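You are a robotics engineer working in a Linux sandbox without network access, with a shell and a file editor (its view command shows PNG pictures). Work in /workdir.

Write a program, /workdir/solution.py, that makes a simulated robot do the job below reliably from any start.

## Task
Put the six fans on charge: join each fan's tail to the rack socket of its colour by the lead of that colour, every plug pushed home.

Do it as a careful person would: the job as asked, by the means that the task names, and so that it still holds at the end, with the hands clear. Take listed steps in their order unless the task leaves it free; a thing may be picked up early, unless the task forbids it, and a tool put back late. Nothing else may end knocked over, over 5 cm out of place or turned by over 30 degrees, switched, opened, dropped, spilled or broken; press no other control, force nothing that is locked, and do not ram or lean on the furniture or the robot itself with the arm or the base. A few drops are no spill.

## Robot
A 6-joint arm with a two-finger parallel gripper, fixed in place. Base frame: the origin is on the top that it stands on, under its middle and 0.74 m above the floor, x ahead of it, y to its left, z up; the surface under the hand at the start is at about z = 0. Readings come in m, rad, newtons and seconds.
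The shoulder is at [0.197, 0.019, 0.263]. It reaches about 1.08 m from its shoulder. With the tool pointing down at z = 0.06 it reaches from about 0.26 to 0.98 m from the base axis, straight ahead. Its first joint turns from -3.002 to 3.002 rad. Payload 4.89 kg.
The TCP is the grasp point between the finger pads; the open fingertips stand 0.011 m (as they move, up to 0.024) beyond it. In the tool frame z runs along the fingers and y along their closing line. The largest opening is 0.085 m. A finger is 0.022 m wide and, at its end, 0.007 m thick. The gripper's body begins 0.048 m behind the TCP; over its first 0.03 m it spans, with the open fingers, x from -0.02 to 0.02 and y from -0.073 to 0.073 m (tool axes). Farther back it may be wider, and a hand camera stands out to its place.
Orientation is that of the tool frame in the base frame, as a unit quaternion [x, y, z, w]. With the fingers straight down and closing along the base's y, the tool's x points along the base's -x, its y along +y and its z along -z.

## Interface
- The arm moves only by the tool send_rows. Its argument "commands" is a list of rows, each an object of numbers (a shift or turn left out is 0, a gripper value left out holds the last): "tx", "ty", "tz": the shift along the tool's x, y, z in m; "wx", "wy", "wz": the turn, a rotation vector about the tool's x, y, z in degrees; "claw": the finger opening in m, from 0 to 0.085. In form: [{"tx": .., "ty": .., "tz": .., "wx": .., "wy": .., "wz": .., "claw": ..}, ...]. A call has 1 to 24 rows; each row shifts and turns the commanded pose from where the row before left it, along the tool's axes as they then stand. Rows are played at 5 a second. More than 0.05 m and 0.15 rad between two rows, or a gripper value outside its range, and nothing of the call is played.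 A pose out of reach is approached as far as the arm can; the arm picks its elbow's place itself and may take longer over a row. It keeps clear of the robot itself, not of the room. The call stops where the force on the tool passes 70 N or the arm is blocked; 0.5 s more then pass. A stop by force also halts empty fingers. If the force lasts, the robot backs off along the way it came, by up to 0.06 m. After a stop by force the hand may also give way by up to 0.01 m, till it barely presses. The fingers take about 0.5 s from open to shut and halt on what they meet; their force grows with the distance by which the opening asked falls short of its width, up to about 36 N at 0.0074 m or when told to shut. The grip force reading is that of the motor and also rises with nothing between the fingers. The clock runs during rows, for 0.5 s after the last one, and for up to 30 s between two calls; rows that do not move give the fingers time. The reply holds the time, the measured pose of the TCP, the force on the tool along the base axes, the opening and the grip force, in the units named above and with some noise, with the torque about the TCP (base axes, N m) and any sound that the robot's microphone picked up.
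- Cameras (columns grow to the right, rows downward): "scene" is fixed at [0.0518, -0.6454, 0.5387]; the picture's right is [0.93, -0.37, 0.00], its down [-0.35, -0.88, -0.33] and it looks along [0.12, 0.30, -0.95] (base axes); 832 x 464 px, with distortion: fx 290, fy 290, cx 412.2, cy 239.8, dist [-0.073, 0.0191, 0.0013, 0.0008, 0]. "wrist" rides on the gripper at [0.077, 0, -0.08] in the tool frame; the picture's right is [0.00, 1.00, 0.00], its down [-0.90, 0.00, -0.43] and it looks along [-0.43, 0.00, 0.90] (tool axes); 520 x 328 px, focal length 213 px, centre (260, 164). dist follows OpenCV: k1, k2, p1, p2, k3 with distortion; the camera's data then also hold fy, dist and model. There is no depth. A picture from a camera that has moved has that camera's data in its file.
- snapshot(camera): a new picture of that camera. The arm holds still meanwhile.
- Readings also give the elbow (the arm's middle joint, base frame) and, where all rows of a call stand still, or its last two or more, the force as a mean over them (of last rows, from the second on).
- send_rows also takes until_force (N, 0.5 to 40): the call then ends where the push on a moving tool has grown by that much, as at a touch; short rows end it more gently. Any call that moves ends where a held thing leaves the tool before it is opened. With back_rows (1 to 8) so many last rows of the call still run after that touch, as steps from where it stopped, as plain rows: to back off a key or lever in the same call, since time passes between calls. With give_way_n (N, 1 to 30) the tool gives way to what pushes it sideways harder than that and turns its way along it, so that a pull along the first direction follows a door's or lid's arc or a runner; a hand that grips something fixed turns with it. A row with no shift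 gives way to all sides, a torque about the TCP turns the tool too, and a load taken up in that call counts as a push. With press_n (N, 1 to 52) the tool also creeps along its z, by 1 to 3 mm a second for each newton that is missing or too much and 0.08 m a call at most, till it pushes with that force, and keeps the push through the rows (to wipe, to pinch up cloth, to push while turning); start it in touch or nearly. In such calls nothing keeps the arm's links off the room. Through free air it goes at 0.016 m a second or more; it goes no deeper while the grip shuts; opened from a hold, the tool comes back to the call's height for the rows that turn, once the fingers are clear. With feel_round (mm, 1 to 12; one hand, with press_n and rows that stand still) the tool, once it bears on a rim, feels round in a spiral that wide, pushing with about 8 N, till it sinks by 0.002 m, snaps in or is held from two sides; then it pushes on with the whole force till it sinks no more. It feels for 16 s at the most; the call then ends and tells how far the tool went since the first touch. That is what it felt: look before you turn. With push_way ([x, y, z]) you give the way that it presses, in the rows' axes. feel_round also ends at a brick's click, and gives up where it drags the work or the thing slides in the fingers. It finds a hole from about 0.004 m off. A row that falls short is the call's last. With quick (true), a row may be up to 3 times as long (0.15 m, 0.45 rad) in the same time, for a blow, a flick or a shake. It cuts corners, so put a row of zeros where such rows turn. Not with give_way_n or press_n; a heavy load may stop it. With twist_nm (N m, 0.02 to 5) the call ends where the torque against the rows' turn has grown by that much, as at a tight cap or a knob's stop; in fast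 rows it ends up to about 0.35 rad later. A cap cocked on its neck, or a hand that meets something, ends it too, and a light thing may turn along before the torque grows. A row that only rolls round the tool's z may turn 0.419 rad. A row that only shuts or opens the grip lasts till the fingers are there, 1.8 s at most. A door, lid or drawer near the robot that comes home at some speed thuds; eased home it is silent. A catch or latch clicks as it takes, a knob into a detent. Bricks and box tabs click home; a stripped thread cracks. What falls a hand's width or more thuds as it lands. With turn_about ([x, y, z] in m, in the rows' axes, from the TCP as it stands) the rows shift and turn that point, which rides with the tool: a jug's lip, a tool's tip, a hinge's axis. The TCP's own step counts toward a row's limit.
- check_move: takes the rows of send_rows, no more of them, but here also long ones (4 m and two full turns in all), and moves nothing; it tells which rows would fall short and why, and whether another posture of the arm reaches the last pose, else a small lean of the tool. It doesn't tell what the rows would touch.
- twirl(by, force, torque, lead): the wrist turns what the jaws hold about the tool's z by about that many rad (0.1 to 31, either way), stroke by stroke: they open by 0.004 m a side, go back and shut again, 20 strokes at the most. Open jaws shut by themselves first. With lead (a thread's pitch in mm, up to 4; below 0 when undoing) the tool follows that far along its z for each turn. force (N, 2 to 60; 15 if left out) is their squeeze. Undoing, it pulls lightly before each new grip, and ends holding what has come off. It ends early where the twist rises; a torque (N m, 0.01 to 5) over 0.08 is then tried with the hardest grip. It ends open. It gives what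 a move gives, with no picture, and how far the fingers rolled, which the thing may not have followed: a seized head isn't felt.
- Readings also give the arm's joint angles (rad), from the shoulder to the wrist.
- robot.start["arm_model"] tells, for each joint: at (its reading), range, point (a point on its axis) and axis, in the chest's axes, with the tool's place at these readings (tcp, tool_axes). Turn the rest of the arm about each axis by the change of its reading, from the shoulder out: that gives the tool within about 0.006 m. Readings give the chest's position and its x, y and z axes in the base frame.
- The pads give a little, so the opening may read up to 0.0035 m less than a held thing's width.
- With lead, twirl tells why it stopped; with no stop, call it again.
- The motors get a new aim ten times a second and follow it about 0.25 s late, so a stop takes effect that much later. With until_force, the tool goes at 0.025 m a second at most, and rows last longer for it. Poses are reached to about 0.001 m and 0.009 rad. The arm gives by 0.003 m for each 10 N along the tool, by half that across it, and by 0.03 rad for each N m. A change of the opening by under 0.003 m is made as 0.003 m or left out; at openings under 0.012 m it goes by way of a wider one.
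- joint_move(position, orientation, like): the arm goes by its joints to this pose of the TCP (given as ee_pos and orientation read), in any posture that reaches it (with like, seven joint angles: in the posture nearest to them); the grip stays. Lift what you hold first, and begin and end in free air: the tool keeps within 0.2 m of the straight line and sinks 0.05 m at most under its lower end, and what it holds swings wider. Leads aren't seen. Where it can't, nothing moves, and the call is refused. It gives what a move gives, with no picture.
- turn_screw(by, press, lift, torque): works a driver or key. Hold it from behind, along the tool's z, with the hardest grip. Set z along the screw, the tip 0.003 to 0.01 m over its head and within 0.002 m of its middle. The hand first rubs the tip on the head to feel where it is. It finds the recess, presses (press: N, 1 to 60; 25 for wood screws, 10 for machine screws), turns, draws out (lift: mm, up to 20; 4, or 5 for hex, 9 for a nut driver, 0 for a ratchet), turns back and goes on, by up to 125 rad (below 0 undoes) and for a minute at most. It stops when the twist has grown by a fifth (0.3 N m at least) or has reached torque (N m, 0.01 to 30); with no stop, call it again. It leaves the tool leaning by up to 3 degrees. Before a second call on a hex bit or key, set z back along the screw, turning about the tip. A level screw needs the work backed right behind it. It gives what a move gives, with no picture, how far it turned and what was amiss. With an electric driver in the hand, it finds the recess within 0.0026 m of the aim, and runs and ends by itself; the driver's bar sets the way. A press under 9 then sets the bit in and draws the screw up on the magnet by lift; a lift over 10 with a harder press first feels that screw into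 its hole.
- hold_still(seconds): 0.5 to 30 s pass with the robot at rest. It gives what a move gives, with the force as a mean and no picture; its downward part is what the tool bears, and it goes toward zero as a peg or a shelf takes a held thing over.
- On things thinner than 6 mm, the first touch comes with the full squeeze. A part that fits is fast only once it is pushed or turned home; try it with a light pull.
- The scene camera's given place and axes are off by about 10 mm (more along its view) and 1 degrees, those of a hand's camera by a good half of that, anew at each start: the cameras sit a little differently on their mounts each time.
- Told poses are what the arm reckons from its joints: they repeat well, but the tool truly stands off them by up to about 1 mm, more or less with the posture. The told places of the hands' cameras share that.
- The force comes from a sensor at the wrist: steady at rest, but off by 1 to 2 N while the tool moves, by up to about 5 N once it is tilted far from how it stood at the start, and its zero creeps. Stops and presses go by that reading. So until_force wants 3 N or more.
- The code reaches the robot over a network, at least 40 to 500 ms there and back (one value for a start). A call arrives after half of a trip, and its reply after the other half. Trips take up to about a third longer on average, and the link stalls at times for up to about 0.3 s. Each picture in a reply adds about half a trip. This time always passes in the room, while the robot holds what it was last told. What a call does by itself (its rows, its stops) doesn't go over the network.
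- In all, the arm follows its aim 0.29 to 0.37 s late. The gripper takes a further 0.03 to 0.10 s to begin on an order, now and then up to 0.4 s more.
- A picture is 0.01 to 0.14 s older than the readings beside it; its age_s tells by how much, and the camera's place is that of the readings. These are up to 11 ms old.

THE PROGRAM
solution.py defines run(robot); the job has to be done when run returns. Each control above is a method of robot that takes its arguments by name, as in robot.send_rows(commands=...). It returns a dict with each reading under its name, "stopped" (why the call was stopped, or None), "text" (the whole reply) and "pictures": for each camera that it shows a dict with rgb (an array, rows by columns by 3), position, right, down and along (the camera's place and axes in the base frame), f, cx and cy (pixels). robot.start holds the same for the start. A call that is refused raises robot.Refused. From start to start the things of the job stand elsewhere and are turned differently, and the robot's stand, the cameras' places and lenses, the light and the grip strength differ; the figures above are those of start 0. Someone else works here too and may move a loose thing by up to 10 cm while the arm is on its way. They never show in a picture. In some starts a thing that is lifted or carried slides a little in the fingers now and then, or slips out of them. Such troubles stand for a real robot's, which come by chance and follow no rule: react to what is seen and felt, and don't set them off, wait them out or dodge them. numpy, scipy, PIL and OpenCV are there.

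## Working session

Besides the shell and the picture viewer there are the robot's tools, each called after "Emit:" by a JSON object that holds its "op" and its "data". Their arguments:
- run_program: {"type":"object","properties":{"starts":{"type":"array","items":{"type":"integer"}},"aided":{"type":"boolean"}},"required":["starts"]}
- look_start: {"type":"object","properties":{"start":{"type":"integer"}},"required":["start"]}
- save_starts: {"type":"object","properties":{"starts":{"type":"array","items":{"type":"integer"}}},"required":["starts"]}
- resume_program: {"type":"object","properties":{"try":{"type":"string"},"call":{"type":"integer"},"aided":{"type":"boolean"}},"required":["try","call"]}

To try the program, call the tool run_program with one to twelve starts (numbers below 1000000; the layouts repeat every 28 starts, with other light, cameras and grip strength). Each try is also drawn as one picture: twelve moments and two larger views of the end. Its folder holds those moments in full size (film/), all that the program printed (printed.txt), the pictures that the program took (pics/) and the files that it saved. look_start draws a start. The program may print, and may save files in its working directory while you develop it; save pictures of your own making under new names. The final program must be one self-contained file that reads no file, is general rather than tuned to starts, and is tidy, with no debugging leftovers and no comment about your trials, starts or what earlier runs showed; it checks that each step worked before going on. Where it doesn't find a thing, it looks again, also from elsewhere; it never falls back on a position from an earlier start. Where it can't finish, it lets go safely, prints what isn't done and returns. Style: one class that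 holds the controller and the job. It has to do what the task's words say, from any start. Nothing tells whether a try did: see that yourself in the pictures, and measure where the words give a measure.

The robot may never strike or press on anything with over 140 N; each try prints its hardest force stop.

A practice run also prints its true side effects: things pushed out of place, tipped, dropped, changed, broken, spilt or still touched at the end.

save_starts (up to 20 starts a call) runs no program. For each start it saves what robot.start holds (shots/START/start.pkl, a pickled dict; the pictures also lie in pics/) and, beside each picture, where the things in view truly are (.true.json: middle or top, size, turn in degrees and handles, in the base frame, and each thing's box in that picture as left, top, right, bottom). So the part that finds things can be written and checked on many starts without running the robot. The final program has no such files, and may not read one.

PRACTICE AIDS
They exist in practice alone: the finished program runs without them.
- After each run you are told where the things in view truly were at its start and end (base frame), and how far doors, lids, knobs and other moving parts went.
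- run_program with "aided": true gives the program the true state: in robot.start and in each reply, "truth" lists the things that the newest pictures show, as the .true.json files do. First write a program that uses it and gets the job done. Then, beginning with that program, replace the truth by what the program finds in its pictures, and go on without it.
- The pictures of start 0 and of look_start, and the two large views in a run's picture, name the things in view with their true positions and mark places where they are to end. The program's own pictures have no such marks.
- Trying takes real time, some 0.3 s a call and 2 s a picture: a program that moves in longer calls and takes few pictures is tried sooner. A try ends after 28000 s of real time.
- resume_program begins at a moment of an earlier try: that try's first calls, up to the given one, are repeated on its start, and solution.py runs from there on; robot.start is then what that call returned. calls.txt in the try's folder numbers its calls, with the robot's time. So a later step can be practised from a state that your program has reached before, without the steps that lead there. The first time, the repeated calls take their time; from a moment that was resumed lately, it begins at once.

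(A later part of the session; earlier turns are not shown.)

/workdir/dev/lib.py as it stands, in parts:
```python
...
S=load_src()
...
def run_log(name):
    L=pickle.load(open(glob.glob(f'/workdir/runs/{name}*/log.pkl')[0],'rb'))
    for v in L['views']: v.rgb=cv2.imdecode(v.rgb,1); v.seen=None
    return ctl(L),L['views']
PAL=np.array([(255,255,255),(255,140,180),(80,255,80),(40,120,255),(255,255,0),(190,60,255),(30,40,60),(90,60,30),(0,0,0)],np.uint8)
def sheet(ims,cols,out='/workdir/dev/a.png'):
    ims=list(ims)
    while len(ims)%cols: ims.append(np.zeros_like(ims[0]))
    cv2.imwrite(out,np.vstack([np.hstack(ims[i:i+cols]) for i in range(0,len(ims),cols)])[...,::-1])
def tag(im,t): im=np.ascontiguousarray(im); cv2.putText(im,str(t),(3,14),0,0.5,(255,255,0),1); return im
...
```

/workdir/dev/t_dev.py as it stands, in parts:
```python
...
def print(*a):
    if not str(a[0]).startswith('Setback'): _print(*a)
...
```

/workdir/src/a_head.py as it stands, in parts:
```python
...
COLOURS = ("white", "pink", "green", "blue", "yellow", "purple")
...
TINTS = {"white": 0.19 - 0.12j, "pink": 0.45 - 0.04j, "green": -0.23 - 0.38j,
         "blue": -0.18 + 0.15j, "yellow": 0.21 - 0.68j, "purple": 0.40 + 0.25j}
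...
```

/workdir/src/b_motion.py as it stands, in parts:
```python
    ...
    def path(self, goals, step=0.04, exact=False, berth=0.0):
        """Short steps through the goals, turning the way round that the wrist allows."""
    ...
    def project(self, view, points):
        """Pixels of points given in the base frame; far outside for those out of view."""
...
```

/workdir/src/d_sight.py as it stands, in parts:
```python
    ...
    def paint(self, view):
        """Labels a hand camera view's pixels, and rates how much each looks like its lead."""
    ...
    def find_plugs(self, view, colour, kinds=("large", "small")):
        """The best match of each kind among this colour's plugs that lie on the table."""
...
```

Emit:
{"op": "run_program", "data": {"starts": [266,295,324,353,382,411,440,469,498,528], "aided": true}}

```text
start 266: the program ran to its end; ended at 636 s after 388 calls; force stops 1, the hardest at 70 N; side effects: none; picture: runs/027_start266/film.png
truly, at the start (base frame, m): white lead middle [0.145, -0.365, 0.002]; small white plug middle [0.222, -0.345, 0.004], turned -95.0 degrees; large white plug middle [0.217, -0.398, 0.005], turned -95.0 degrees; pink lead middle [0.123, -0.286, 0.002]; small pink plug middle [0.197, -0.257, 0.004], turned -88.0 degrees; large pink plug middle [0.198, -0.31, 0.005], turned -87.0 degrees; green lead middle [0.144, -0.603, 0.002]; small green plug middle [0.211, -0.561, 0.004], turned -77.0 degrees; large green plug middle [0.222, -0.612, 0.005], turned -77.0 degrees; blue lead middle [0.139, -0.471, 0.002]; small blue plug middle [0.215, -0.45, 0.004], turned -94.0 degrees; large blue plug middle [0.211, -0.503, 0.005], turned -94.0 degrees; yellow lead middle [0.172, -0.822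, 0.002]; small yellow plug middle [0.251, -0.834, 0.004], turned -118.0 degrees; large yellow plug middle [0.225, -0.881, 0.005], turned -118.0 degrees; purple lead middle [0.179, -0.722, 0.002]
truly, at the end (base frame, m): white lead middle [0.217, -0.296, 0.028]; small white plug middle [0.288, -0.272, 0.06], turned -89.0 degrees; large white plug middle [0.289, -0.325, 0.026], turned -88.0 degrees; pink lead middle [0.22, -0.406, 0.027]; small pink plug middle [0.291, -0.382, 0.06], turned -89.0 degrees; large pink plug middle [0.291, -0.435, 0.027], turned -89.0 degrees; green lead middle [0.221, -0.516, 0.029]; small green plug middle [0.293, -0.492, 0.06], turned -89.0 degrees; large green plug middle [0.293, -0.545, 0.026], turned -89.0 degrees; blue lead middle [0.225, -0.626, 0.028]; small blue plug middle [0.296, -0.602, 0.06], turned -89.0 degrees; large blue plug middle [0.296, -0.655, 0.027], turned -89.0 degrees; yellow lead middle [0.227, -0.735, 0.029]; small yellow plug middle [0.298, -0.712, 0.061], turned -89.0 degrees; large yellow plug middle [0.299, -0.765, 0.027], turned -89.0 degrees; purple lead middle [0.229, -0.846, 0.029]
All six fans are on charge.
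home 12 pictures 76 sim 636 real 714 cpu 40

start 295: the program ran to its end; ended at 560 s after 352 calls; force stops 1, the hardest at 70 N; side effects: none; picture: runs/027_start295/film.png
truly, at the start (base frame, m): white lead middle [0.102, -0.462, 0.003]; small white plug middle [0.18, -0.445, 0.004], turned -96.0 degrees; large white plug middle [0.172, -0.498, 0.005], turned -97.0 degrees; pink lead middle [0.116, -0.265, 0.002]; small pink plug middle [0.194, -0.277, 0.004], turned -118.0 degrees; large pink plug middle [0.169, -0.324, 0.005], turned -118.0 degrees; green lead middle [0.136, -0.6, 0.002]; small green plug middle [0.206, -0.563, 0.004], turned -81.0 degrees; large green plug middle [0.213, -0.616, 0.005], turned -81.0 degrees; blue lead middle [0.175, -0.485, 0.003]; small blue plug middle [0.238, -0.432, 0.004], turned -86.0 degrees; large blue plug middle [0.241, -0.485, 0.005], turned -86.0 degrees; yellow lead middle [0.175, -0.863, 0.002]; small yellow plug middle [0.249, -0.834, 0.004], turned -88.0 degrees; large yellow plug middle [0.251, -0.887, 0.005], turned -88.0 degrees; purple lead middle [0.159, -0.695, 0.002]
truly, at the end (base frame, m): white lead middle [0.208, -0.248, 0.028]; small white plug middle [0.28, -0.224, 0.06], turned -89.0 degrees; large white plug middle [0.28, -0.277, 0.026], turned -88.0 degrees; pink lead middle [0.21, -0.358, 0.029]; small pink plug middle [0.282, -0.334, 0.06], turned -89.0 degrees; large pink plug middle [0.282, -0.387, 0.026], turned -89.0 degrees; green lead middle [0.213, -0.468, 0.029]; small green plug middle [0.285, -0.444, 0.06], turned -89.0 degrees; large green plug middle [0.285, -0.497, 0.027], turned -89.0 degrees; blue lead middle [0.222, -0.599, 0.029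]; small blue plug middle [0.287, -0.554, 0.06], turned -89.0 degrees; large blue plug middle [0.287, -0.607, 0.026], turned -89.0 degrees; yellow lead middle [0.218, -0.687, 0.027]; small yellow plug middle [0.289, -0.664, 0.06], turned -89.0 degrees; large yellow plug middle [0.29, -0.717, 0.027], turned -89.0 degrees; purple lead middle [0.22, -0.798, 0.029]
All six fans are on charge.
home 12 pictures 69 sim 559 real 640 cpu 35

start 324: the program ran to its end; ended at 554 s after 383 calls; force stops 0; side effects: none; picture: runs/027_start324/film.png
truly, at the start (base frame, m): white lead middle [0.132, -0.358, 0.002]; small white plug middle [0.211, -0.355, 0.004], turned -107.0 degrees; large white plug middle [0.195, -0.405, 0.005], turned -107.0 degrees; pink lead middle [0.17, -0.222, 0.002]; small pink plug middle [0.248, -0.209, 0.004], turned -100.0 degrees; large pink plug middle [0.238, -0.261, 0.005], turned -100.0 degrees; green lead middle [0.151, -0.625, 0.002]; small green plug middle [0.224, -0.594, 0.004], turned -86.0 degrees; large green plug middle [0.227, -0.647, 0.005], turned -86.0 degrees; blue lead middle [0.178, -0.461, 0.002]; small blue plug middle [0.257, -0.46, 0.004], turned -108.0 degrees; large blue plug middle [0.24, -0.51, 0.005], turned -108.0 degrees; yellow lead middle [0.145, -0.815, 0.002]; small yellow plug middle [0.222, -0.835, 0.004], turned -124.0 degrees; large yellow plug middle [0.192, -0.879, 0.005], turned -124.0 degrees; purple lead middle [0.166, -0.723, 0.002]
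truly, at the end (base frame, m): white lead middle [0.214, -0.252, 0.027]; small white plug middle [0.285, -0.228, 0.06], turned -89.0 degrees; large white plug middle [0.285, -0.282, 0.026], turned -89.0 degrees; pink lead middle [0.215, -0.362, 0.029]; small pink plug middle [0.287, -0.338, 0.06], turned -89.0 degrees; large pink plug middle [0.287, -0.391, 0.026], turned -89.0 degrees; green lead middle [0.218, -0.472, 0.027]; small green plug middle [0.289, -0.448, 0.06], turned -89.0 degrees; large green plug middle [0.289, -0.501, 0.027], turned -89.0 degrees; blue lead middle [0.219, -0.582, 0.029]; small blue plug middle [0.29, -0.558, 0.06], turned -89.0 degrees; large blue plug middle [0.29, -0.612, 0.026], turned -89.0 degrees; yellow lead middle [0.221, -0.692, 0.027]; small yellow plug middle [0.292, -0.668, 0.06], turned -89.0 degrees; large yellow plug middle [0.292, -0.721, 0.027], turned -89.0 degrees; purple lead middle [0.222, -0.802, 0.03]
All six fans are on charge.
home 12 pictures 73 sim 554 real 638 cpu 38

start 353: the program ran to its end; ended at 588 s after 374 calls; force stops 0; side effects: none; picture: runs/027_start353/film.png
truly, at the start (base frame, m): white lead middle [0.196, 0.381, 0.002]; small white plug middle [0.125, 0.415, 0.004], turned 45.0 degrees; large white plug middle [0.163, 0.452, 0.005], turned 45.0 degrees; pink lead middle [0.06, 0.291, 0.002]; small pink plug middle [0.001, 0.344, 0.004], turned 29.0 degrees; large pink plug middle [0.048, 0.369, 0.005], turned 29.0 degrees; green lead middle [0.321, 0.494, 0.003]; small green plug middle [0.264, 0.534, 0.005], turned 29.0 degrees; large green plug middle [0.3, 0.579, 0.005], turned 25.0 degrees; blue lead middle [0.257, 0.47, 0.002]; small blue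 plug middle [0.179, 0.489, 0.004], turned 57.0 degrees; large blue plug middle [0.211, 0.532, 0.005], turned 58.0 degrees; yellow lead middle [0.493, 0.675, 0.002]; small yellow plug middle [0.417, 0.697, 0.004], turned 55.0 degrees; large yellow plug middle [0.448, 0.74, 0.005], turned 55.0 degrees; purple lead middle [0.394, 0.613, 0.002]
truly, at the end (base frame, m): white lead middle [0.03, 0.355, 0.026]; small white plug middle [-0.035, 0.392, 0.06], turned 44.0 degrees; large white plug middle [0.003, 0.428, 0.026], turned 44.0 degrees; pink lead middle [0.111, 0.431, 0.029]; small pink plug middle [0.044, 0.467, 0.06], turned 44.0 degrees; large pink plug middle [0.083, 0.503, 0.026], turned 44.0 degrees; green lead middle [0.19, 0.507, 0.027]; small green plug middle [0.124, 0.543, 0.06], turned 44.0 degrees; large green plug middle [0.163, 0.579, 0.026], turned 44.0 degrees; blue lead middle [0.27, 0.582, 0.029]; small blue plug middle [0.204, 0.619, 0.06], turned 44.0 degrees; large blue plug middle [0.243, 0.655, 0.026], turned 44.0 degrees; yellow lead middle [0.349, 0.658, 0.028]; small yellow plug middle [0.284, 0.695, 0.06], turned 43.0 degrees; large yellow plug middle [0.323, 0.731, 0.027], turned 44.0 degrees; purple lead middle [0.43, 0.734, 0.029]
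All six fans are on charge.
home 12 pictures 73 sim 588 real 651 cpu 38

start 382: the program ran to its end; ended at 511 s after 373 calls; force stops 0; side effects: none; picture: runs/027_start382/film.png
truly, at the start (base frame, m): white lead middle [0.227, 0.373, 0.002]; small white plug middle [0.15, 0.395, 0.004], turned 55.0 degrees; large white plug middle [0.181, 0.438, 0.005], turned 55.0 degrees; pink lead middle [0.114, 0.313, 0.002]; small pink plug middle [0.038, 0.336, 0.004], turned 54.0 degrees; large pink plug middle [0.07, 0.378, 0.005], turned 54.0 degrees; green lead middle [0.293, 0.525, 0.002]; small green plug middle [0.236, 0.58, 0.004], turned 28.0 degrees; large green plug middle [0.283, 0.603, 0.005], turned 28.0 degrees; blue lead middle [0.269, 0.449, 0.002]; small blue plug middle [0.197, 0.487, 0.004], turned 48.0 degrees; large blue plug middle [0.236, 0.517, 0.005], turned 47.0 degrees; yellow lead middle [0.517, 0.752, 0.002]; small yellow plug middle [0.438, 0.763, 0.004], turned 63.0 degrees; large yellow plug middle [0.463, 0.81, 0.005], turned 63.0 degrees; purple lead middle [0.396, 0.644, 0.002]
truly, at the end (base frame, m): white lead middle [0.054, 0.353, 0.027]; small white plug middle [-0.013, 0.387, 0.06], turned 46.0 degrees; large white plug middle [0.024, 0.424, 0.026], turned 47.0 degrees; pink lead middle [0.131, 0.432, 0.029]; small pink plug middle [0.063, 0.466, 0.06], turned 46.0 degrees; large pink plug middle [0.1, 0.504, 0.026], turned 46.0 degrees; green lead middle [0.206, 0.512, 0.027]; small green plug middle [0.139, 0.545, 0.06], turned 46.0 degrees; large green plug middle [0.177, 0.583, 0.026], turned 46.0 degrees; blue lead middle [0.283, 0.591, 0.028]; small blue plug middle [0.216,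 0.625, 0.06], turned 46.0 degrees; large blue plug middle [0.253, 0.662, 0.026], turned 46.0 degrees; yellow lead middle [0.359, 0.67, 0.027]; small yellow plug middle [0.292, 0.704, 0.06], turned 46.0 degrees; large yellow plug middle [0.329, 0.742, 0.027], turned 46.0 degrees; purple lead middle [0.436, 0.749, 0.029]
All six fans are on charge.
home 12 pictures 73 sim 511 real 615 cpu 37

start 411: the program ran to its end; ended at 610 s after 371 calls; force stops 0; side effects: none; picture: runs/027_start411/film.png
truly, at the start (base frame, m): white lead middle [0.173, 0.362, 0.002]; small white plug middle [0.123, 0.423, 0.004], turned 20.0 degrees; large white plug middle [0.173, 0.441, 0.005], turned 20.0 degrees; pink lead middle [0.094, 0.297, 0.002]; small pink plug middle [0.031, 0.345, 0.004], turned 34.0 degrees; large pink plug middle [0.075, 0.374, 0.005], turned 34.0 degrees; green lead middle [0.333, 0.541, 0.002]; small green plug middle [0.26, 0.572, 0.004], turned 48.0 degrees; large green plug middle [0.296, 0.611, 0.005], turned 48.0 degrees; blue lead middle [0.223, 0.479, 0.002]; small blue plug middle [0.151, 0.512, 0.004], turned 46.0 degrees; large blue plug middle [0.189, 0.55, 0.005], turned 46.0 degrees; yellow lead middle [0.513, 0.617, 0.002]; small yellow plug middle [0.444, 0.656, 0.004], turned 42.0 degrees; large yellow plug middle [0.484, 0.691, 0.005], turned 42.0 degrees; purple lead middle [0.37, 0.614, 0.002]
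truly, at the end (base frame, m): white lead middle [0.047, 0.36, 0.027]; small white plug middle [-0.018, 0.395, 0.06], turned 44.0 degrees; large white plug middle [0.02, 0.431, 0.027], turned 45.0 degrees; pink lead middle [0.127, 0.436, 0.029]; small pink plug middle [0.06, 0.472, 0.06], turned 44.0 degrees; large pink plug middle [0.098, 0.508, 0.026], turned 45.0 degrees; green lead middle [0.205, 0.513, 0.029]; small green plug middle [0.139, 0.549, 0.06], turned 44.0 degrees; large green plug middle [0.177, 0.586, 0.026], turned 44.0 degrees; blue lead middle [0.283, 0.591, 0.028]; small blue plug middle [0.217, 0.626, 0.06], turned 44.0 degrees; large blue plug middle [0.256, 0.663, 0.027], turned 44.0 degrees; yellow lead middle [0.362, 0.668, 0.029]; small yellow plug middle [0.296, 0.703, 0.06], turned 44.0 degrees; large yellow plug middle [0.334, 0.74, 0.027], turned 45.0 degrees; purple lead middle [0.441, 0.745, 0.029]
All six fans are on charge.
home 12 pictures 73 sim 610 real 670 cpu 38

start 440: the program ran to its end; ended at 526 s after 380 calls; force stops 0; side effects: none; picture: runs/027_start440/film.png
truly, at the start (base frame, m): white lead middle [0.157, 0.376, 0.002]; small white plug middle [0.097, 0.429, 0.004], turned 30.0 degrees; large white plug middle [0.144, 0.454, 0.005], turned 30.0 degrees; pink lead middle [0.069, 0.296, 0.002]; small pink plug middle [0.002, 0.339, 0.004], turned 38.0 degrees; large pink plug middle [0.044, 0.371, 0.005], turned 38.0 degrees; green lead middle [0.351, 0.575, 0.002]; small green plug middle [0.272, 0.569, 0.004], turned 75.0 degrees; large green plug middle [0.286, 0.62, 0.005], turned 75.0 degrees; blue lead middle [0.226, 0.461, 0.002]; small blue plug middle [0.157, 0.501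, 0.004], turned 41.0 degrees; large blue plug middle [0.198, 0.535, 0.005], turned 41.0 degrees; yellow lead middle [0.459, 0.668, 0.002]; small yellow plug middle [0.419, 0.737, 0.004], turned 11.0 degrees; large yellow plug middle [0.471, 0.747, 0.005], turned 11.0 degrees; purple lead middle [0.419, 0.601, 0.002]
truly, at the end (base frame, m): white lead middle [0.037, 0.334, 0.027]; small white plug middle [-0.03, 0.368, 0.06], turned 46.0 degrees; large white plug middle [0.008, 0.406, 0.027], turned 47.0 degrees; pink lead middle [0.115, 0.413, 0.03]; small pink plug middle [0.047, 0.447, 0.06], turned 46.0 degrees; large pink plug middle [0.085, 0.484, 0.026], turned 46.0 degrees; green lead middle [0.191, 0.492, 0.028]; small green plug middle [0.124, 0.526, 0.06], turned 46.0 degrees; large green plug middle [0.162, 0.563, 0.027], turned 46.0 degrees; blue lead middle [0.268, 0.57, 0.029]; small blue plug middle [0.201, 0.605, 0.06], turned 46.0 degrees; large blue plug middle [0.239, 0.642, 0.026], turned 46.0 degrees; yellow lead middle [0.345, 0.649, 0.029]; small yellow plug middle [0.278, 0.683, 0.06], turned 46.0 degrees; large yellow plug middle [0.316, 0.721, 0.027], turned 46.0 degrees; purple lead middle [0.422, 0.727, 0.029]
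All six fans are on charge.
home 12 pictures 74 sim 526 real 616 cpu 39

start 469: the program ran to its end; ended at 528 s after 386 calls; force stops 0; side effects: none; picture: runs/027_start469/film.png
truly, at the start (base frame, m): white lead middle [0.137, 0.388, 0.002]; small white plug middle [0.064, 0.42, 0.004], turned 47.0 degrees; large white plug middle [0.101, 0.458, 0.005], turned 47.0 degrees; pink lead middle [0.084, 0.329, 0.002]; small pink plug middle [0.005, 0.32, 0.004], turned 77.0 degrees; large pink plug middle [0.018, 0.372, 0.005], turned 77.0 degrees; green lead middle [0.352, 0.544, 0.002]; small green plug middle [0.275, 0.561, 0.004], turned 58.0 degrees; large green plug middle [0.303, 0.606, 0.005], turned 58.0 degrees; blue lead middle [0.2, 0.46, 0.002]; small blue plug middle [0.131, 0.5, 0.004], turned 41.0 degrees; large blue plug middle [0.172, 0.534, 0.005], turned 41.0 degrees; yellow lead middle [0.466, 0.704, 0.002]; small yellow plug middle [0.398, 0.745, 0.004], turned 41.0 degrees; large yellow plug middle [0.438, 0.778, 0.005], turned 41.0 degrees; purple lead middle [0.4, 0.629, 0.002]
truly, at the end (base frame, m): white lead middle [0.019, 0.343, 0.028]; small white plug middle [-0.046, 0.38, 0.06], turned 44.0 degrees; large white plug middle [-0.008, 0.416, 0.027], turned 44.0 degrees; pink lead middle [0.1, 0.42, 0.029]; small pink plug middle [0.033, 0.456, 0.06], turned 44.0 degrees; large pink plug middle [0.072, 0.493, 0.026], turned 44.0 degrees; green lead middle [0.178, 0.496, 0.027]; small green plug middle [0.112, 0.532, 0.06], turned 44.0 degrees; large green plug middle [0.151, 0.569, 0.026], turned 44.0 degrees; blue lead middle [0.258, 0.573, 0.028]; small blue plug middle [0.191, 0.609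, 0.06], turned 44.0 degrees; large blue plug middle [0.23, 0.645, 0.026], turned 44.0 degrees; yellow lead middle [0.337, 0.649, 0.029]; small yellow plug middle [0.271, 0.685, 0.06], turned 44.0 degrees; large yellow plug middle [0.31, 0.721, 0.027], turned 44.0 degrees; purple lead middle [0.416, 0.725, 0.029]
All six fans are on charge.
home 12 pictures 73 sim 528 real 613 cpu 37

start 498: the program ran to its end; ended at 540 s after 379 calls; force stops 0; side effects: none; picture: runs/027_start498/film.png
truly, at the start (base frame, m): white lead middle [0.125, -0.371, 0.002]; small white plug middle [0.203, -0.357, 0.004], turned -98.0 degrees; large white plug middle [0.195, -0.409, 0.005], turned -98.0 degrees; pink lead middle [0.17, -0.309, 0.002]; small pink plug middle [0.236, -0.264, 0.004], turned -74.0 degrees; large pink plug middle [0.249, -0.315, 0.005], turned -74.0 degrees; green lead middle [0.164, -0.609, 0.002]; small green plug middle [0.242, -0.596, 0.004], turned -99.0 degrees; large green plug middle [0.233, -0.648, 0.005], turned -99.0 degrees; blue lead middle [0.175, -0.468, 0.002]; small blue plug middle [0.254, -0.472, 0.004], turned -112.0 degrees; large blue plug middle [0.234, -0.52, 0.005], turned -112.0 degrees; yellow lead middle [0.177, -0.819, 0.002]; small yellow plug middle [0.256, -0.821, 0.004], turned -111.0 degrees; large yellow plug middle [0.237, -0.871, 0.005], turned -111.0 degrees; purple lead middle [0.147, -0.734, 0.002]
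truly, at the end (base frame, m): white lead middle [0.212, -0.273, 0.027]; small white plug middle [0.284, -0.25, 0.06], turned -90.0 degrees; large white plug middle [0.283, -0.303, 0.026], turned -89.0 degrees; pink lead middle [0.212, -0.383, 0.029]; small pink plug middle [0.284, -0.36, 0.06], turned -90.0 degrees; large pink plug middle [0.284, -0.413, 0.026], turned -90.0 degrees; green lead middle [0.213, -0.493, 0.028]; small green plug middle [0.285, -0.47, 0.06], turned -90.0 degrees; large green plug middle [0.284, -0.523, 0.027], turned -89.0 degrees; blue lead middle [0.214, -0.603, 0.028]; small blue plug middle [0.286, -0.58, 0.06], turned -90.0 degrees; large blue plug middle [0.285, -0.633, 0.026], turned -90.0 degrees; yellow lead middle [0.215, -0.713, 0.029]; small yellow plug middle [0.286, -0.69, 0.06], turned -90.0 degrees; large yellow plug middle [0.286, -0.743, 0.027], turned -89.0 degrees; purple lead middle [0.215, -0.823, 0.029]
All six fans are on charge.
home 12 pictures 73 sim 540 real 635 cpu 39

start 528: the program ran to its end; ended at 565 s after 368 calls; force stops 0; side effects: none; picture: runs/027_start528/film.png
truly, at the start (base frame, m): white lead middle [0.144, -0.415, 0.002]; small white plug middle [0.212, -0.373, 0.004], turned -77.0 degrees; large white plug middle [0.223, -0.424, 0.005], turned -77.0 degrees; pink lead middle [0.158, -0.302, 0.002]; small pink plug middle [0.231, -0.271, 0.004], turned -86.0 degrees; large pink plug middle [0.234, -0.324, 0.005], turned -86.0 degrees; green lead middle [0.181, -0.585, 0.002]; small green plug middle [0.26, -0.574, 0.004], turned -101.0 degrees; large green plug middle [0.248, -0.626, 0.005], turned -101.0 degrees; blue lead middle [0.139, -0.527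, 0.002]; small blue plug middle [0.198, -0.475, 0.004], turned -66.0 degrees; large blue plug middle [0.218, -0.524, 0.005], turned -69.0 degrees; yellow lead middle [0.184, -0.835, 0.002]; small yellow plug middle [0.247, -0.786, 0.004], turned -71.0 degrees; large yellow plug middle [0.263, -0.836, 0.005], turned -71.0 degrees; purple lead middle [0.122, -0.719, 0.002]
truly, at the end (base frame, m): white lead middle [0.222, -0.273, 0.027]; small white plug middle [0.293, -0.249, 0.06], turned -89.0 degrees; large white plug middle [0.294, -0.302, 0.027], turned -88.0 degrees; pink lead middle [0.224, -0.383, 0.028]; small pink plug middle [0.295, -0.359, 0.06], turned -89.0 degrees; large pink plug middle [0.296, -0.412, 0.026], turned -89.0 degrees; green lead middle [0.227, -0.493, 0.028]; small green plug middle [0.298, -0.469, 0.06], turned -89.0 degrees; large green plug middle [0.298, -0.522, 0.027], turned -89.0 degrees; blue lead middle [0.228, -0.603, 0.03]; small blue plug middle [0.3, -0.579, 0.06], turned -89.0 degrees; large blue plug middle [0.3, -0.632, 0.026], turned -89.0 degrees; yellow lead middle [0.231, -0.713, 0.029]; small yellow plug middle [0.302, -0.689, 0.06], turned -89.0 degrees; large yellow plug middle [0.302, -0.742, 0.027], turned -89.0 degrees; purple lead middle [0.232, -0.823, 0.03]
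All six fans are on charge.
home 12 pictures 73 sim 565 real 646 cpu 38
```

```bash
cd /workdir; python3 dev/s.py 027
```

```text
== 027_start266 home 12 pictures 76 sim 636 real 714 cpu 40 | aside 3 folds 0 impass 1 lag 1
  37 STEP v11 lay_aside large pink awk 0.00 covered  loose 1
  54   SHORT [-108.8, 291.7, 23.6] [-108.9, 291.5, 24.3] [-108.9, 291.5, 24.3] stopped in row 2: the force on the tool passed its limit at 70 N (the readings are from af 
 125 STEP v18 connect small white awk 0.00 covered  loose 12
 146  BLOCKED
 164   heard None [-0.9, 3.0, 12.3] [-61.4, 327.7, 24.2]
   insp [-0.1, 0.2, -0.4, -0.0, -0.4, 0.3, -0.7, -0.2, -0.2, 0.2, -0.4, -0.1]
== 027_start295 home 12 pictures 69 sim 559 real 640 cpu 35 | aside 2 folds 2 impass 0 lag 2
  34 STEP v11 connect large pink awk 0.00 covered {'blue'} l
  51   SHORT [-131.4, 232.8, 23.7] [-131.5, 233.3, 24.1] [-131.5, 233.3, 24.1] stopped in row 2: the force on the tool passed its limit at 70 N (the readings are from af 
 189 STEP v27 connect large purple awk 0.00 covered {'blue'}
 230   SHORT [-5.6, -275.0, 46.1] [-20.0, -274.8, 46.8] [-20.0, -274.8, 46.8] None [-1.456, 1.143, 0.0, 0.817, 1.951, 1.59, -1.478]
 233   SHORT [-20.0, -274.8, 117.6] [-9.8, -274.9, 116.0] [-9.8, -274.7, 116.5] None [-1.447, 1.07, 0.0, 0.782, 1.852, 1.574, -1.47]
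 233 STEP v30 connect small purple awk 1.00 covered {'blue'} loose 10 home 3
   insp [-0.9, -0.4, -0.6, -0.6, -0.9, -0.4, -0.8, -1.0, -0.8, -0.2, -1.1, -0.9]
== 027_start324 home 12 pictures 73 sim 554 real 638 cpu 38 | aside 3 folds 2 impass 4 lag 4
 456 STEP v58 connect small purple awk 1.00 covered  loose 4 home 9
   insp [-1.2, -1.0, -1.0, -0.9, -0.8, -0.5, -0.8, -0.8, -0.8, -0.5, -0.9, -0.8]
== 027_start353 home 12 pictures 73 sim 588 real 651 cpu 38 | aside 3 folds 0 impass 5 lag 1
   insp [-0.6, -0.4, -0.5, -0.4, -0.7, -0.3, -0.5, -0.6, -0.8, -0.3, -0.7, -0.7]
== 027_start382 home 12 pictures 73 sim 511 real 615 cpu 37 | aside 3 folds 0 impass 5 lag 0
 167 STEP v26 connect small white awk 0.00 covered  loose 10
 176   heard None [-1.1, 2.0, 7.4] [-80.3, 333.1, 23.8]
   insp [-0.8, -0.6, -0.8, -0.6, -0.9, -0.5, -1.1, -1.0, -0.8, -0.6, -0.8, -0.8]
== 027_start411 home 12 pictures 73 sim 610 real 670 cpu 38 | aside 3 folds 0 impass 3 lag 0
   insp [-1.2, -0.9, -0.8, -0.6, -0.7, -0.4, -0.7, -0.6, -0.6, -0.3, -0.4, -0.3]
== 027_start440 home 12 pictures 74 sim 526 real 616 cpu 39 | aside 3 folds 2 impass 5 lag 0

  24 WAY white namespace(folded=True, back=0.0)
   insp [-0.9, -0.6, -0.7, -0.5, -1.4, -0.9, -1.2, -1.1, -1.2, -0.7, -1.0, -0.7]
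== 027_start469 home 12 pictures 73 sim 528 real 613 cpu 37 | aside 3 folds 2 impass 7 lag 6

  24 WAY white namespace(folded=True, back=0.0)
 360 STEP v51 lay_aside large yellow awk 0.00 covered  loose
 372   heard None [-0.1, 2.0, 5.8] [-67.0, -297.0, 24.4]
   insp [-0.8, -0.5, -0.4, -0.4, -1.0, -0.6, -1.0, -1.0, -0.9, -0.5, -0.8, -0.7]
== 027_start498 home 12 pictures 73 sim 540 real 635 cpu 39 | aside 3 folds 2 impass 4 lag 0
   insp [-1.1, -0.8, -1.0, -0.9, -1.4, -0.8, -1.0, -1.0, -1.5, -0.7, -1.1, -0.9]
== 027_start528 home 12 pictures 73 sim 565 real 646 cpu 38 | aside 3 folds 0 impass 0 lag 0
 115 STEP v19 connect large pink awk 0.00 covered  loose 12 
 129   heard None [-0.3, 1.5, 11.0] [-79.1, 253.7, 23.5]
   insp [-1.0, -1.0, -0.7, -0.8, -1.3, -0.6, -1.0, -1.0, -0.9, -0.4, -0.5, -0.5]
```

```bash
cd /workdir && grep -B3 -A3 "70 N" runs/027_start266/dev.txt runs/027_start295/dev.txt | cut -d/ -f3- | cut -c1-170; grep -h -A1 "heard None" runs/02[67]*/dev.txt | grep -v "^--" | cut -c1-100; grep -h "grip z" runs/02[67]*/dev.txt | awk '{print $4}' | sort -n | uniq -c | tr '\n' ' '; echo; sed -n '/^ 386/,/^ 435/p' runs/026_start234/dev.txt | cut -c1-170
```

```text
dev.txt-  44  seen v12 [-103.8, 291.8, 6.7] 2 flat roll 3 cost 0.14 TRUE [-103.6, 292.1, 5.1] 2 90
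dev.txt-  44   impassable to [-185.0, 255.0, 300.0]
dev.txt-  44  aside to [-240.0, 180.0, 4.0] 0
dev.txt:  54   SHORT [-108.8, 291.7, 23.6] [-108.9, 291.5, 24.3] [-108.9, 291.5, 24.3] stopped in row 2: the force on the tool passed its limit at 70 N (the readings are 
dev.txt-  54  grip z 23.3 gap 0.0181 44.0
dev.txt-  83 STEP v15 connect large white awk 0.00 covered  loose 12 home 0
dev.txt-  90  seen v16 [-87.2, 204.0, 4.9] -6 flat roll 1 cost 0.08 TRUE [-86.7, 203.7, 5.1] -6 90
--
dev.txt-  26 rack [ 3.001e-01 -5.516e-01  4.000e-04] 1.34 mount [2.0, -1.5, -4.8] [ 0.4  -0.4   0.02]
dev.txt-  34 STEP v11 connect large pink awk 0.00 covered {'blue'} loose 12 home 0
dev.txt-  42  seen v12 [-126.9, 230.5, 5.8] -29 flat roll 2 cost 0.10 TRUE [-125.7, 230.6, 4.6] -29 90
dev.txt:  51   SHORT [-131.4, 232.8, 23.7] [-131.5, 233.3, 24.1] [-131.5, 233.3, 24.1] stopped in row 2: the force on the tool passed its limit at 70 N (the readings are 
dev.txt-  51  grip z 23.4 gap 0.0181 40.0
dev.txt-  66  ends v14 [0. 0.] TRUE [-58.2, 165.0, 25.6] 0 90
dev.txt-  72    push [-19.5, 165.4, 46.3] F [-1.4, 0.3, -0.2] gap 0.0181 stopped in row 17 snap
  84   heard None [0.9, -1.4, 6.9] [-60.7, 322.2, 22.8]
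  84  grip z 22.1 gap 0.018 37.9
 435   heard None [0.8, 2.8, 5.5] [-81.0, -211.6, 24.2]
 435  grip z 23.8 gap 0.013 33.8
  90   heard None [-0.8, 3.4, 16.5] [-64.3, 301.6, 23.7]
  90  grip z 23.2 gap 0.0181 39.8
 308   heard None [-6.7, -4.3, 30.0] [-119.1, -196.3, 24.4]
 308  grip z 24.0 gap 0.0127 25.5
 517   heard None [-1.1, -2.9, 17.7] [-214.8, -131.5, 24.5]
 517  grip z 23.6 gap 0.018 26.2
 164   heard None [-0.9, 3.0, 12.3] [-61.4, 327.7, 24.2]
 164  grip z 23.8 gap 0.0127 44.2
 176   heard None [-1.1, 2.0, 7.4] [-80.3, 333.1, 23.8]
 176  grip z 23.4 gap 0.0133 27.0
 372   heard None [-0.1, 2.0, 5.8] [-67.0, -297.0, 24.4]
 372  grip z 23.5 gap 0.018 29.7
 129   heard None [-0.3, 1.5, 11.0] [-79.1, 253.7, 23.5]
 129  grip z 22.8 gap 0.018 29.8
      1 22.0       5 22.1       2 22.2       2 22.3       2 22.4       7 22.5       6 22.6       6 22.7      12 22.8      14 22.9      22 23.0      23 23.1      27 23.2      32 23.3      25 23.4      28 23.5      17 23.6      16 23.7      12 23.8       5 23.9       3 24.0       2 24.1       3 24.2       2 24.3 
 386 STEP v55 connect large purple awk 1.20 covered {'purple'} loose 4 home 8
 392  seen v57 [-114.1, -130.9, 5.4] 7 flat roll 0 cost 0.07
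 399  grip z 23.4 gap 0.018 33.7
 411  ends v59 [-0.  0.]
 417    push [-19.6, -274.6, 46.2] F [-1.4, -0.7, -0.5] gap 0.018 stopped in row 19 snap
 420    push [-19.3, -274.6, 46.3] F [-29.3, 7.2, 2.6] gap 0.018 None 
 423   SHORT [-6.0, -274.7, 45.4] [-19.3, -274.6, 46.2] [-19.3, -274.6, 46.2] None [-1.459, 1.377, 0.0, 0.34, 1.721, 1.588, -1.475]
 426   SHORT [-20.1, -271.0, 117.9] [-8.5, -271.1, 117.3] [-8.4, -271.2, 117.2] None [-1.45, 1.311, 0.0, 0.297, 1.614, 1.571, -1.466]
 426 STEP v59 connect small purple awk 1.20 covered {'purple'} loose 4 home 9
 427  seen v60 [-75.9, -209.8, 4.6] 26 flat roll -3 cost 0.08
 433   LAG [-80.4, -211.9, 21.3] [-80.0, -212.3, 23.8] [-80.0, -212.3, 23.8] None 
 435   heard None [0.8, 2.8, 5.5] [-81.0, -211.6, 24.2]
```

```bash
cd /workdir && sed -n '/^ 298 STEP/,/^ 36/p' runs/026_start147/dev.txt | grep -v impass| cut -c1-130 | head -20; sed -n '/^ 125 STEP/,/^ 18/p' runs/027_start266/dev.txt | cut -c1-130 | head -20;  sed -n '/^ 397 STEP/,/^ 43/p' runs/026_start58/dev.txt | cut -c1-130 | head; python3 - <<'E'
import sys; sys.path.insert(0,'dev')
from lib import *
ims=[]
for r,idx in (('026_start147',(31,32,33)),('027_start266',(19,20,21)),('026_start58',(55,56,57))):
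    d,V=run_log(r); ims+=[tag(V[i].rgb,f'{r[4:]} {i}') for i in idx]
sheet(ims,3)
E
```

```text
 298 STEP v30 connect small white awk 0.00 covered {'green'} loose 10 home 3
 300  seen v31 [-141.2, 344.8, 4.0] 74 flat roll -4 cost 0.12 TRUE [-140.9, 344.9, 3.6] 74 90
 310  grip z 23.3 gap 0.0129 37.3
 315  ends v33 [0.3 0.2] TRUE [-72.6, 328.1, 59.6] 0 90
 320    push [-21.8, 328.2, 80.2] F [1.8, 2.6, 0.0] gap 0.0133 stopped in row 11 
 323  BLOCKED
 334  seen v34 [-60.1, 313.0, 4.1] 1 flat roll -1 cost 0.10 TRUE [-60.3, 313.3, 3.6] 0 90
 342  grip z 23.3 gap 0.0133 37.0
 344  ends v36 [ 0.3 -0.2] TRUE [-72.6, 328.1, 59.6] 0 90
 350    push [-19.1, 328.5, 79.8] F [5.1, 0.7, -0.4] gap 0.0129 stopped in row 12 snap
 353    push [-17.6, 328.5, 79.9] F [-0.7, 1.0, -0.3] gap 0.0129 stopped in row 9: 
 356 fold False
 125 STEP v18 connect small white awk 0.00 covered  loose 12 home 1
 126  seen v19 [-78.3, 339.1, 4.1] 27 flat roll 2 cost 0.09 TRUE [-78.5, 338.5, 4.1] 27 90
 135  grip z 23.9 gap 0.0127 44.3
 138  ends v21 [0. 0.] TRUE [-73.8, 327.4, 60.1] 1 90
 143    push [-21.7, 328.2, 80.2] F [4.0, -6.1, -15.3] gap 0.0127 stopped in row 9: 
 146  BLOCKED
 156  seen v22 [-56.4, 327.5, 4.2] 5 flat roll 0 cost 0.09 TRUE [-56.8, 327.0, 4.1] 5 90
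 164   heard None [-0.9, 3.0, 12.3] [-61.4, 327.7, 24.2]
 164  grip z 23.8 gap 0.0127 44.2
 166  ends v24 [ 0.  -0.2] TRUE [-73.8, 328.4, 61.1] 1 90
 171    push [-21.0, 328.4, 80.4] F [3.9, -6.5, -11.4] gap 0.0127 stopped in row 10 
 174    push [-16.1, 328.6, 79.7] F [6.2, -5.1, -18.8] gap 0.0127 stopped in row 9: snap
 184 STEP v26 lay_aside large blue awk 0.00 covered  loose 10 home 2
 397 STEP v55 connect large blue awk 0.00 covered  loose 4 home 8
 400  seen v56 [-236.0, 87.5, 9.4] 13 edge roll 3 cost 0.65 TRUE [-233.6, 87.9, 5.5] 13 87
 407  grip z 23.7 gap 0.018 25.9
 420  ends v58 [-0.3 -1.1] TRUE [-57.2, -55.4, 27.5] 1 88
 426    push [-20.2, -55.3, 46.2] F [0.6, 0.4, -0.7] gap 0.018 stopped in row 15 snap
 428    push [-19.1, -55.5, 44.9] F [0.6, -0.2, -3.2] gap 0.018 stopped in row 9: 
 431 STEP v58 connect small blue awk 0.00 covered  loose 4 home 9
```

View /workdir/dev/a.png

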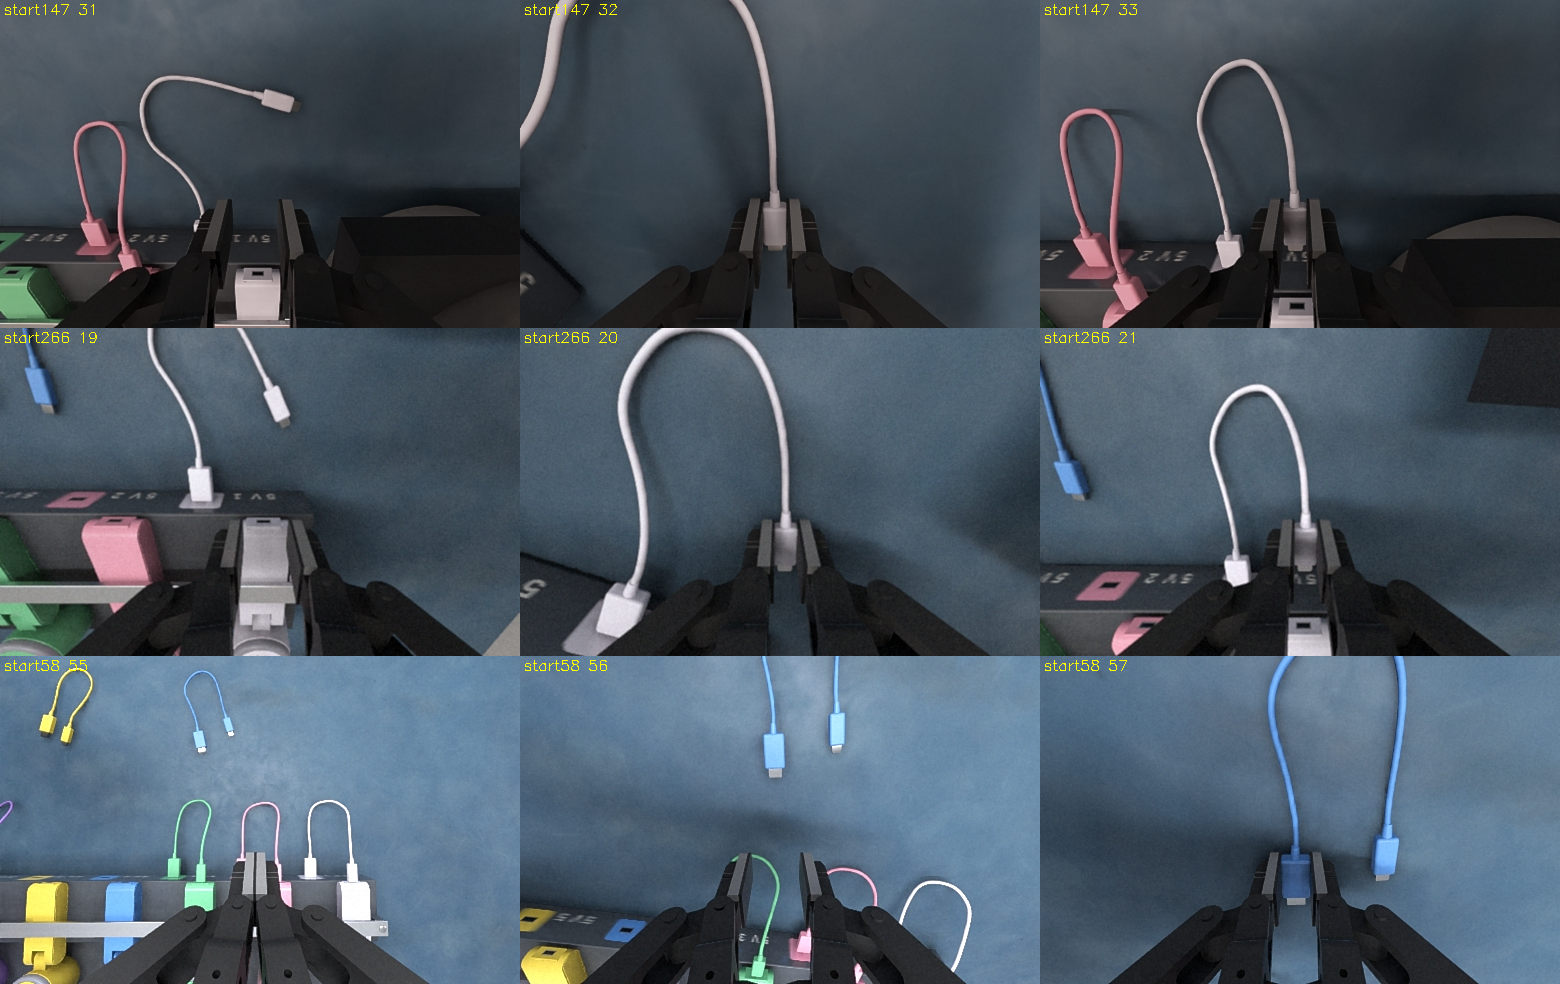

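```bash
cd /workdir && for f in runs/02[1-7]*/dev.txt; do grep -h -B1 "BLOCKED" $f | grep push | cut -c1-70; done; echo; echo "first stops w/o snap:"; python3 - <<'E'
import glob,re,numpy as np
R={'large':[], 'small':[]}
for f in sorted(glob.glob('/workdir/runs/02[3-7]*/dev.txt')):
    L=open(f).read().splitlines()
    for i,l in enumerate(L):
        if ' push ' in l and ' ends ' in L[i-1]:
            m=re.search(r'push \[(\S+), (\S+), (\S+)\] F \[(\S+), (\S+), (\S+)\] gap (\S+)',l)
            k='large' if float(m[7])>0.016 else 'small'
            R[k].append((float(m[1]),'snap' in l,'snap' in L[i+1]))
for k,r in R.items():
    print(k,len(r),'snap first',sum(x[1] for x in r),'range',np.percentile([x[0] for x in r if x[1]],[0,5,50,95,100]))
    print('  no snap:',sorted((x[0],int(x[2])) for x in r if not x[1]))
E
python3 - <<'E'
import sys; sys.path.insert(0,'/workdir/dev')
from lib import *
d,V=run_log('026_start58'); v=V[56]; d.home=v.home
s=d.paint(v); print(v.rgb[90,253],v.rgb[90,220],s.tint[90,253],s.likeness['blue'][90,253])
for p in d.find_plugs(v,'blue').values(): print(p.kind,p.cost,p.misfit,p.shown,p.off_table,p.on_edge,p.score)
c=np.s_[20:140,200:360]
sheet([cv2.resize(x,None,fx=3,fy=3,interpolation=0) for x in (v.rgb[c],PAL[s.labels[c]],np.dstack([np.clip(s.likeness['blue'][c]*200,0,255).astype(np.uint8)]*3))],3)
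E
```

```text
 889    push [-28.6, 164.9, 45.4] F [-1.0, 0.6, -0.3] gap 0.018 stoppe
 927    push [-29.8, 165.2, 43.7] F [-0.7, -0.1, -0.7] gap 0.018 stopp
 373    push [-28.5, 55.2, 45.8] F [-2.1, -1.2, -0.4] gap 0.018 stoppe
 320    push [-21.8, 328.2, 80.2] F [1.8, 2.6, 0.0] gap 0.0133 stopped
 143    push [-21.7, 328.2, 80.2] F [4.0, -6.1, -15.3] gap 0.0127 stop

first stops w/o snap:
large 151 snap first 141 range [-20.8 -20.5 -19.7 -18.9 -18.4]
  no snap: [(-29.2, 0), (-28.6, 0), (-28.5, 0), (-24.4, 1), (-23.9, 1), (-23.5, 1), (-23.3, 1), (-23.0, 1), (-21.5, 1), (-21.2, 1)]
small 154 snap first 142 range [-19.6  -18.59 -17.7  -17.   -16.  ]
  no snap: [(-23.5, 0), (-22.6, 0), (-21.8, 0), (-21.7, 0), (-21.6, 1), (-21.1, 1), (-21.0, 1), (-20.3, 1), (-19.9, 1), (-19.6, 1), (-19.0, 1), (-18.7, 1)]
[157 216 255] [108 133 160] (-0.07371664-0.012616634j) 0.41444442
large 0.6596868798266144 0.5423397102157086 0.6784119078574106 0.026737967914438502 True 1.0040872
```

View /workdir/dev/a.png

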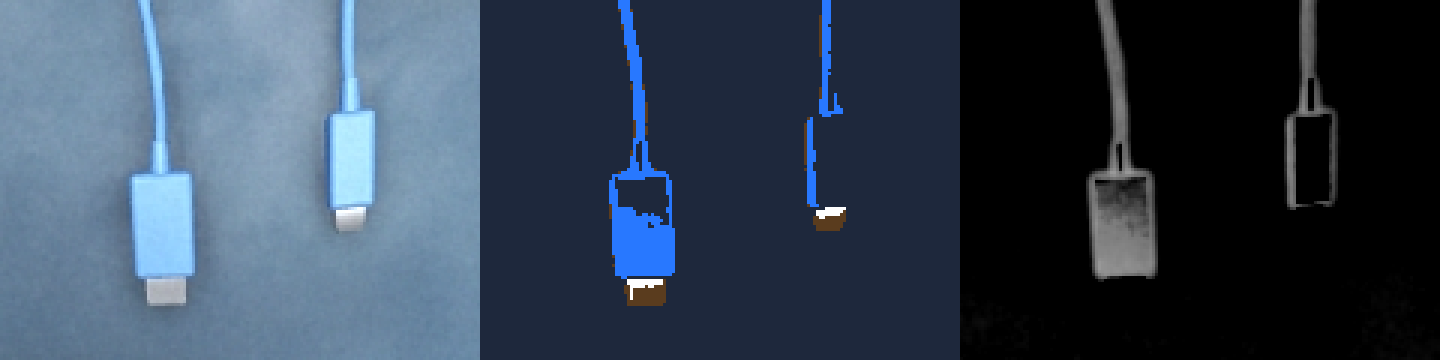

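```bash
cd /workdir && cat > dev/cs.py <<'E'
# colour statistics of plug tops (truth) over logged views
from lib import *
import os,re
from multiprocessing import Pool
def one(r):
    d,V=run_log(r); out=[]
    for i,v in enumerate(V):
        if i<10 or not v.on_hand or v.held or not v.truth: continue
        logs=np.log(cv2.GaussianBlur(v.rgb.astype(np.float32),(0,0),0.6)+6)
        s=d.paint(v); hand=s.labels==8
        for x in v.truth:
            if not x['name'].endswith('plug'): continue
            k,c,_=x['name'].split(); p=np.array(x['centre']); 
            if p[2]>0.008: continue
            u=d.project(v,p+(0,0,0.004)); a,b=int(round(u[1])),int(round(u[0]))
            if not(15<a<312 and 15<b<504) or hand[a-12:a+12,b-12:b+12].any(): continue
            w=np.s_[max(a-25,0):a+25,max(b-25,0):b+25]; t=s.labels[w]==6
            lift=logs[a,b]-np.median(logs[w][t],0)
            out.append((r,i,c,k,s.tint[a,b],lift,v.rgb[a,b],s.labels[a,b],d.table_tint))
        v.seen=None
    return out
if __name__=='__main__':
    runs=[os.path.basename(x) for x in sorted(glob.glob('/workdir/runs/02[2367]_*')) if os.path.exists(x+'/log.pkl')]
    R=sum(Pool(2).map(one,runs),[]); pickle.dump(R,open('/tmp/C.pkl','wb')); print(len(R))
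E
cd dev && sed -i "s#glob.glob(f'/workdir/runs/{name}\*/log.pkl')\[0\]#sorted(glob.glob(f'/workdir/runs/{name}*/log.pkl'),key=len)[0]#" lib.py && time python3 cs.py && python3 - <<'E'
import pickle,numpy as np,cv2
from lib import *
R=pickle.load(open('/tmp/C.pkl','rb'))
a=np.full((600,600,3),40,np.uint8); b=a.copy()
for r,i,c,k,t,l,rgb,lab,tt in R:
    col=tuple(int(x) for x in PAL[S.COLOURS.index(c)]); ok=lab==S.COLOURS.index(c)
    cv2.circle(a,(int(250+t.real*400),int(220-t.imag*400)),1 if ok else 4,col,1)
    w=(t/S.TINTS['blue']).real
    if c in('white','blue'): cv2.circle(b,(int(300+w*150),int(550-l.max()*300)),1 if ok else 4,col,1)
cv2.drawMarker(a,(250,220),(255,0,0)); cv2.line(b,(300,0),(300,600),(255,0,0)); cv2.line(b,(0,550),(600,550),(255,0,0)); cv2.line(b,(0,400),(600,400),(90,0,0))
sheet([a,b],2)
for c in S.COLOURS:
    x=[q for q in R if q[2]==c]; bad=[q for q in x if q[7]!=S.COLOURS.index(c)]
    print(c,len(x),len(bad),[(q[0][9:],q[1],int(q[7])) for q in bad][:14])
E
```

```text
3840
white 635 0 []
pink 389 9 [('20', 51, 0), ('20', 63, 0), ('20', 71, 0), ('20', 75, 0), ('234', 11, 0), ('234', 11, 0), ('58', 28, 0), ('528', 14, 0), ('528', 14, 0)]
green 997 7 [('3', 10, 3), ('3', 15, 3), ('3', 23, 3), ('3', 31, 3), ('3', 34, 7), ('3', 36, 7), ('3', 42, 3)]
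blue 952 73 [('7', 11, 6), ('7', 11, 6), ('7', 14, 6), ('7', 14, 6), ('7', 18, 6), ('7', 18, 6), ('7', 37, 6), ('7', 37, 6), ('7', 42, 6), ('7', 42, 6), ('7', 45, 6), ('7', 45, 6), ('7', 50, 6), ('7', 50, 6)]
yellow 756 0 []
purple 111 0 []
real	0m56.842s
user	1m38.604s
sys	0m1.808s
```

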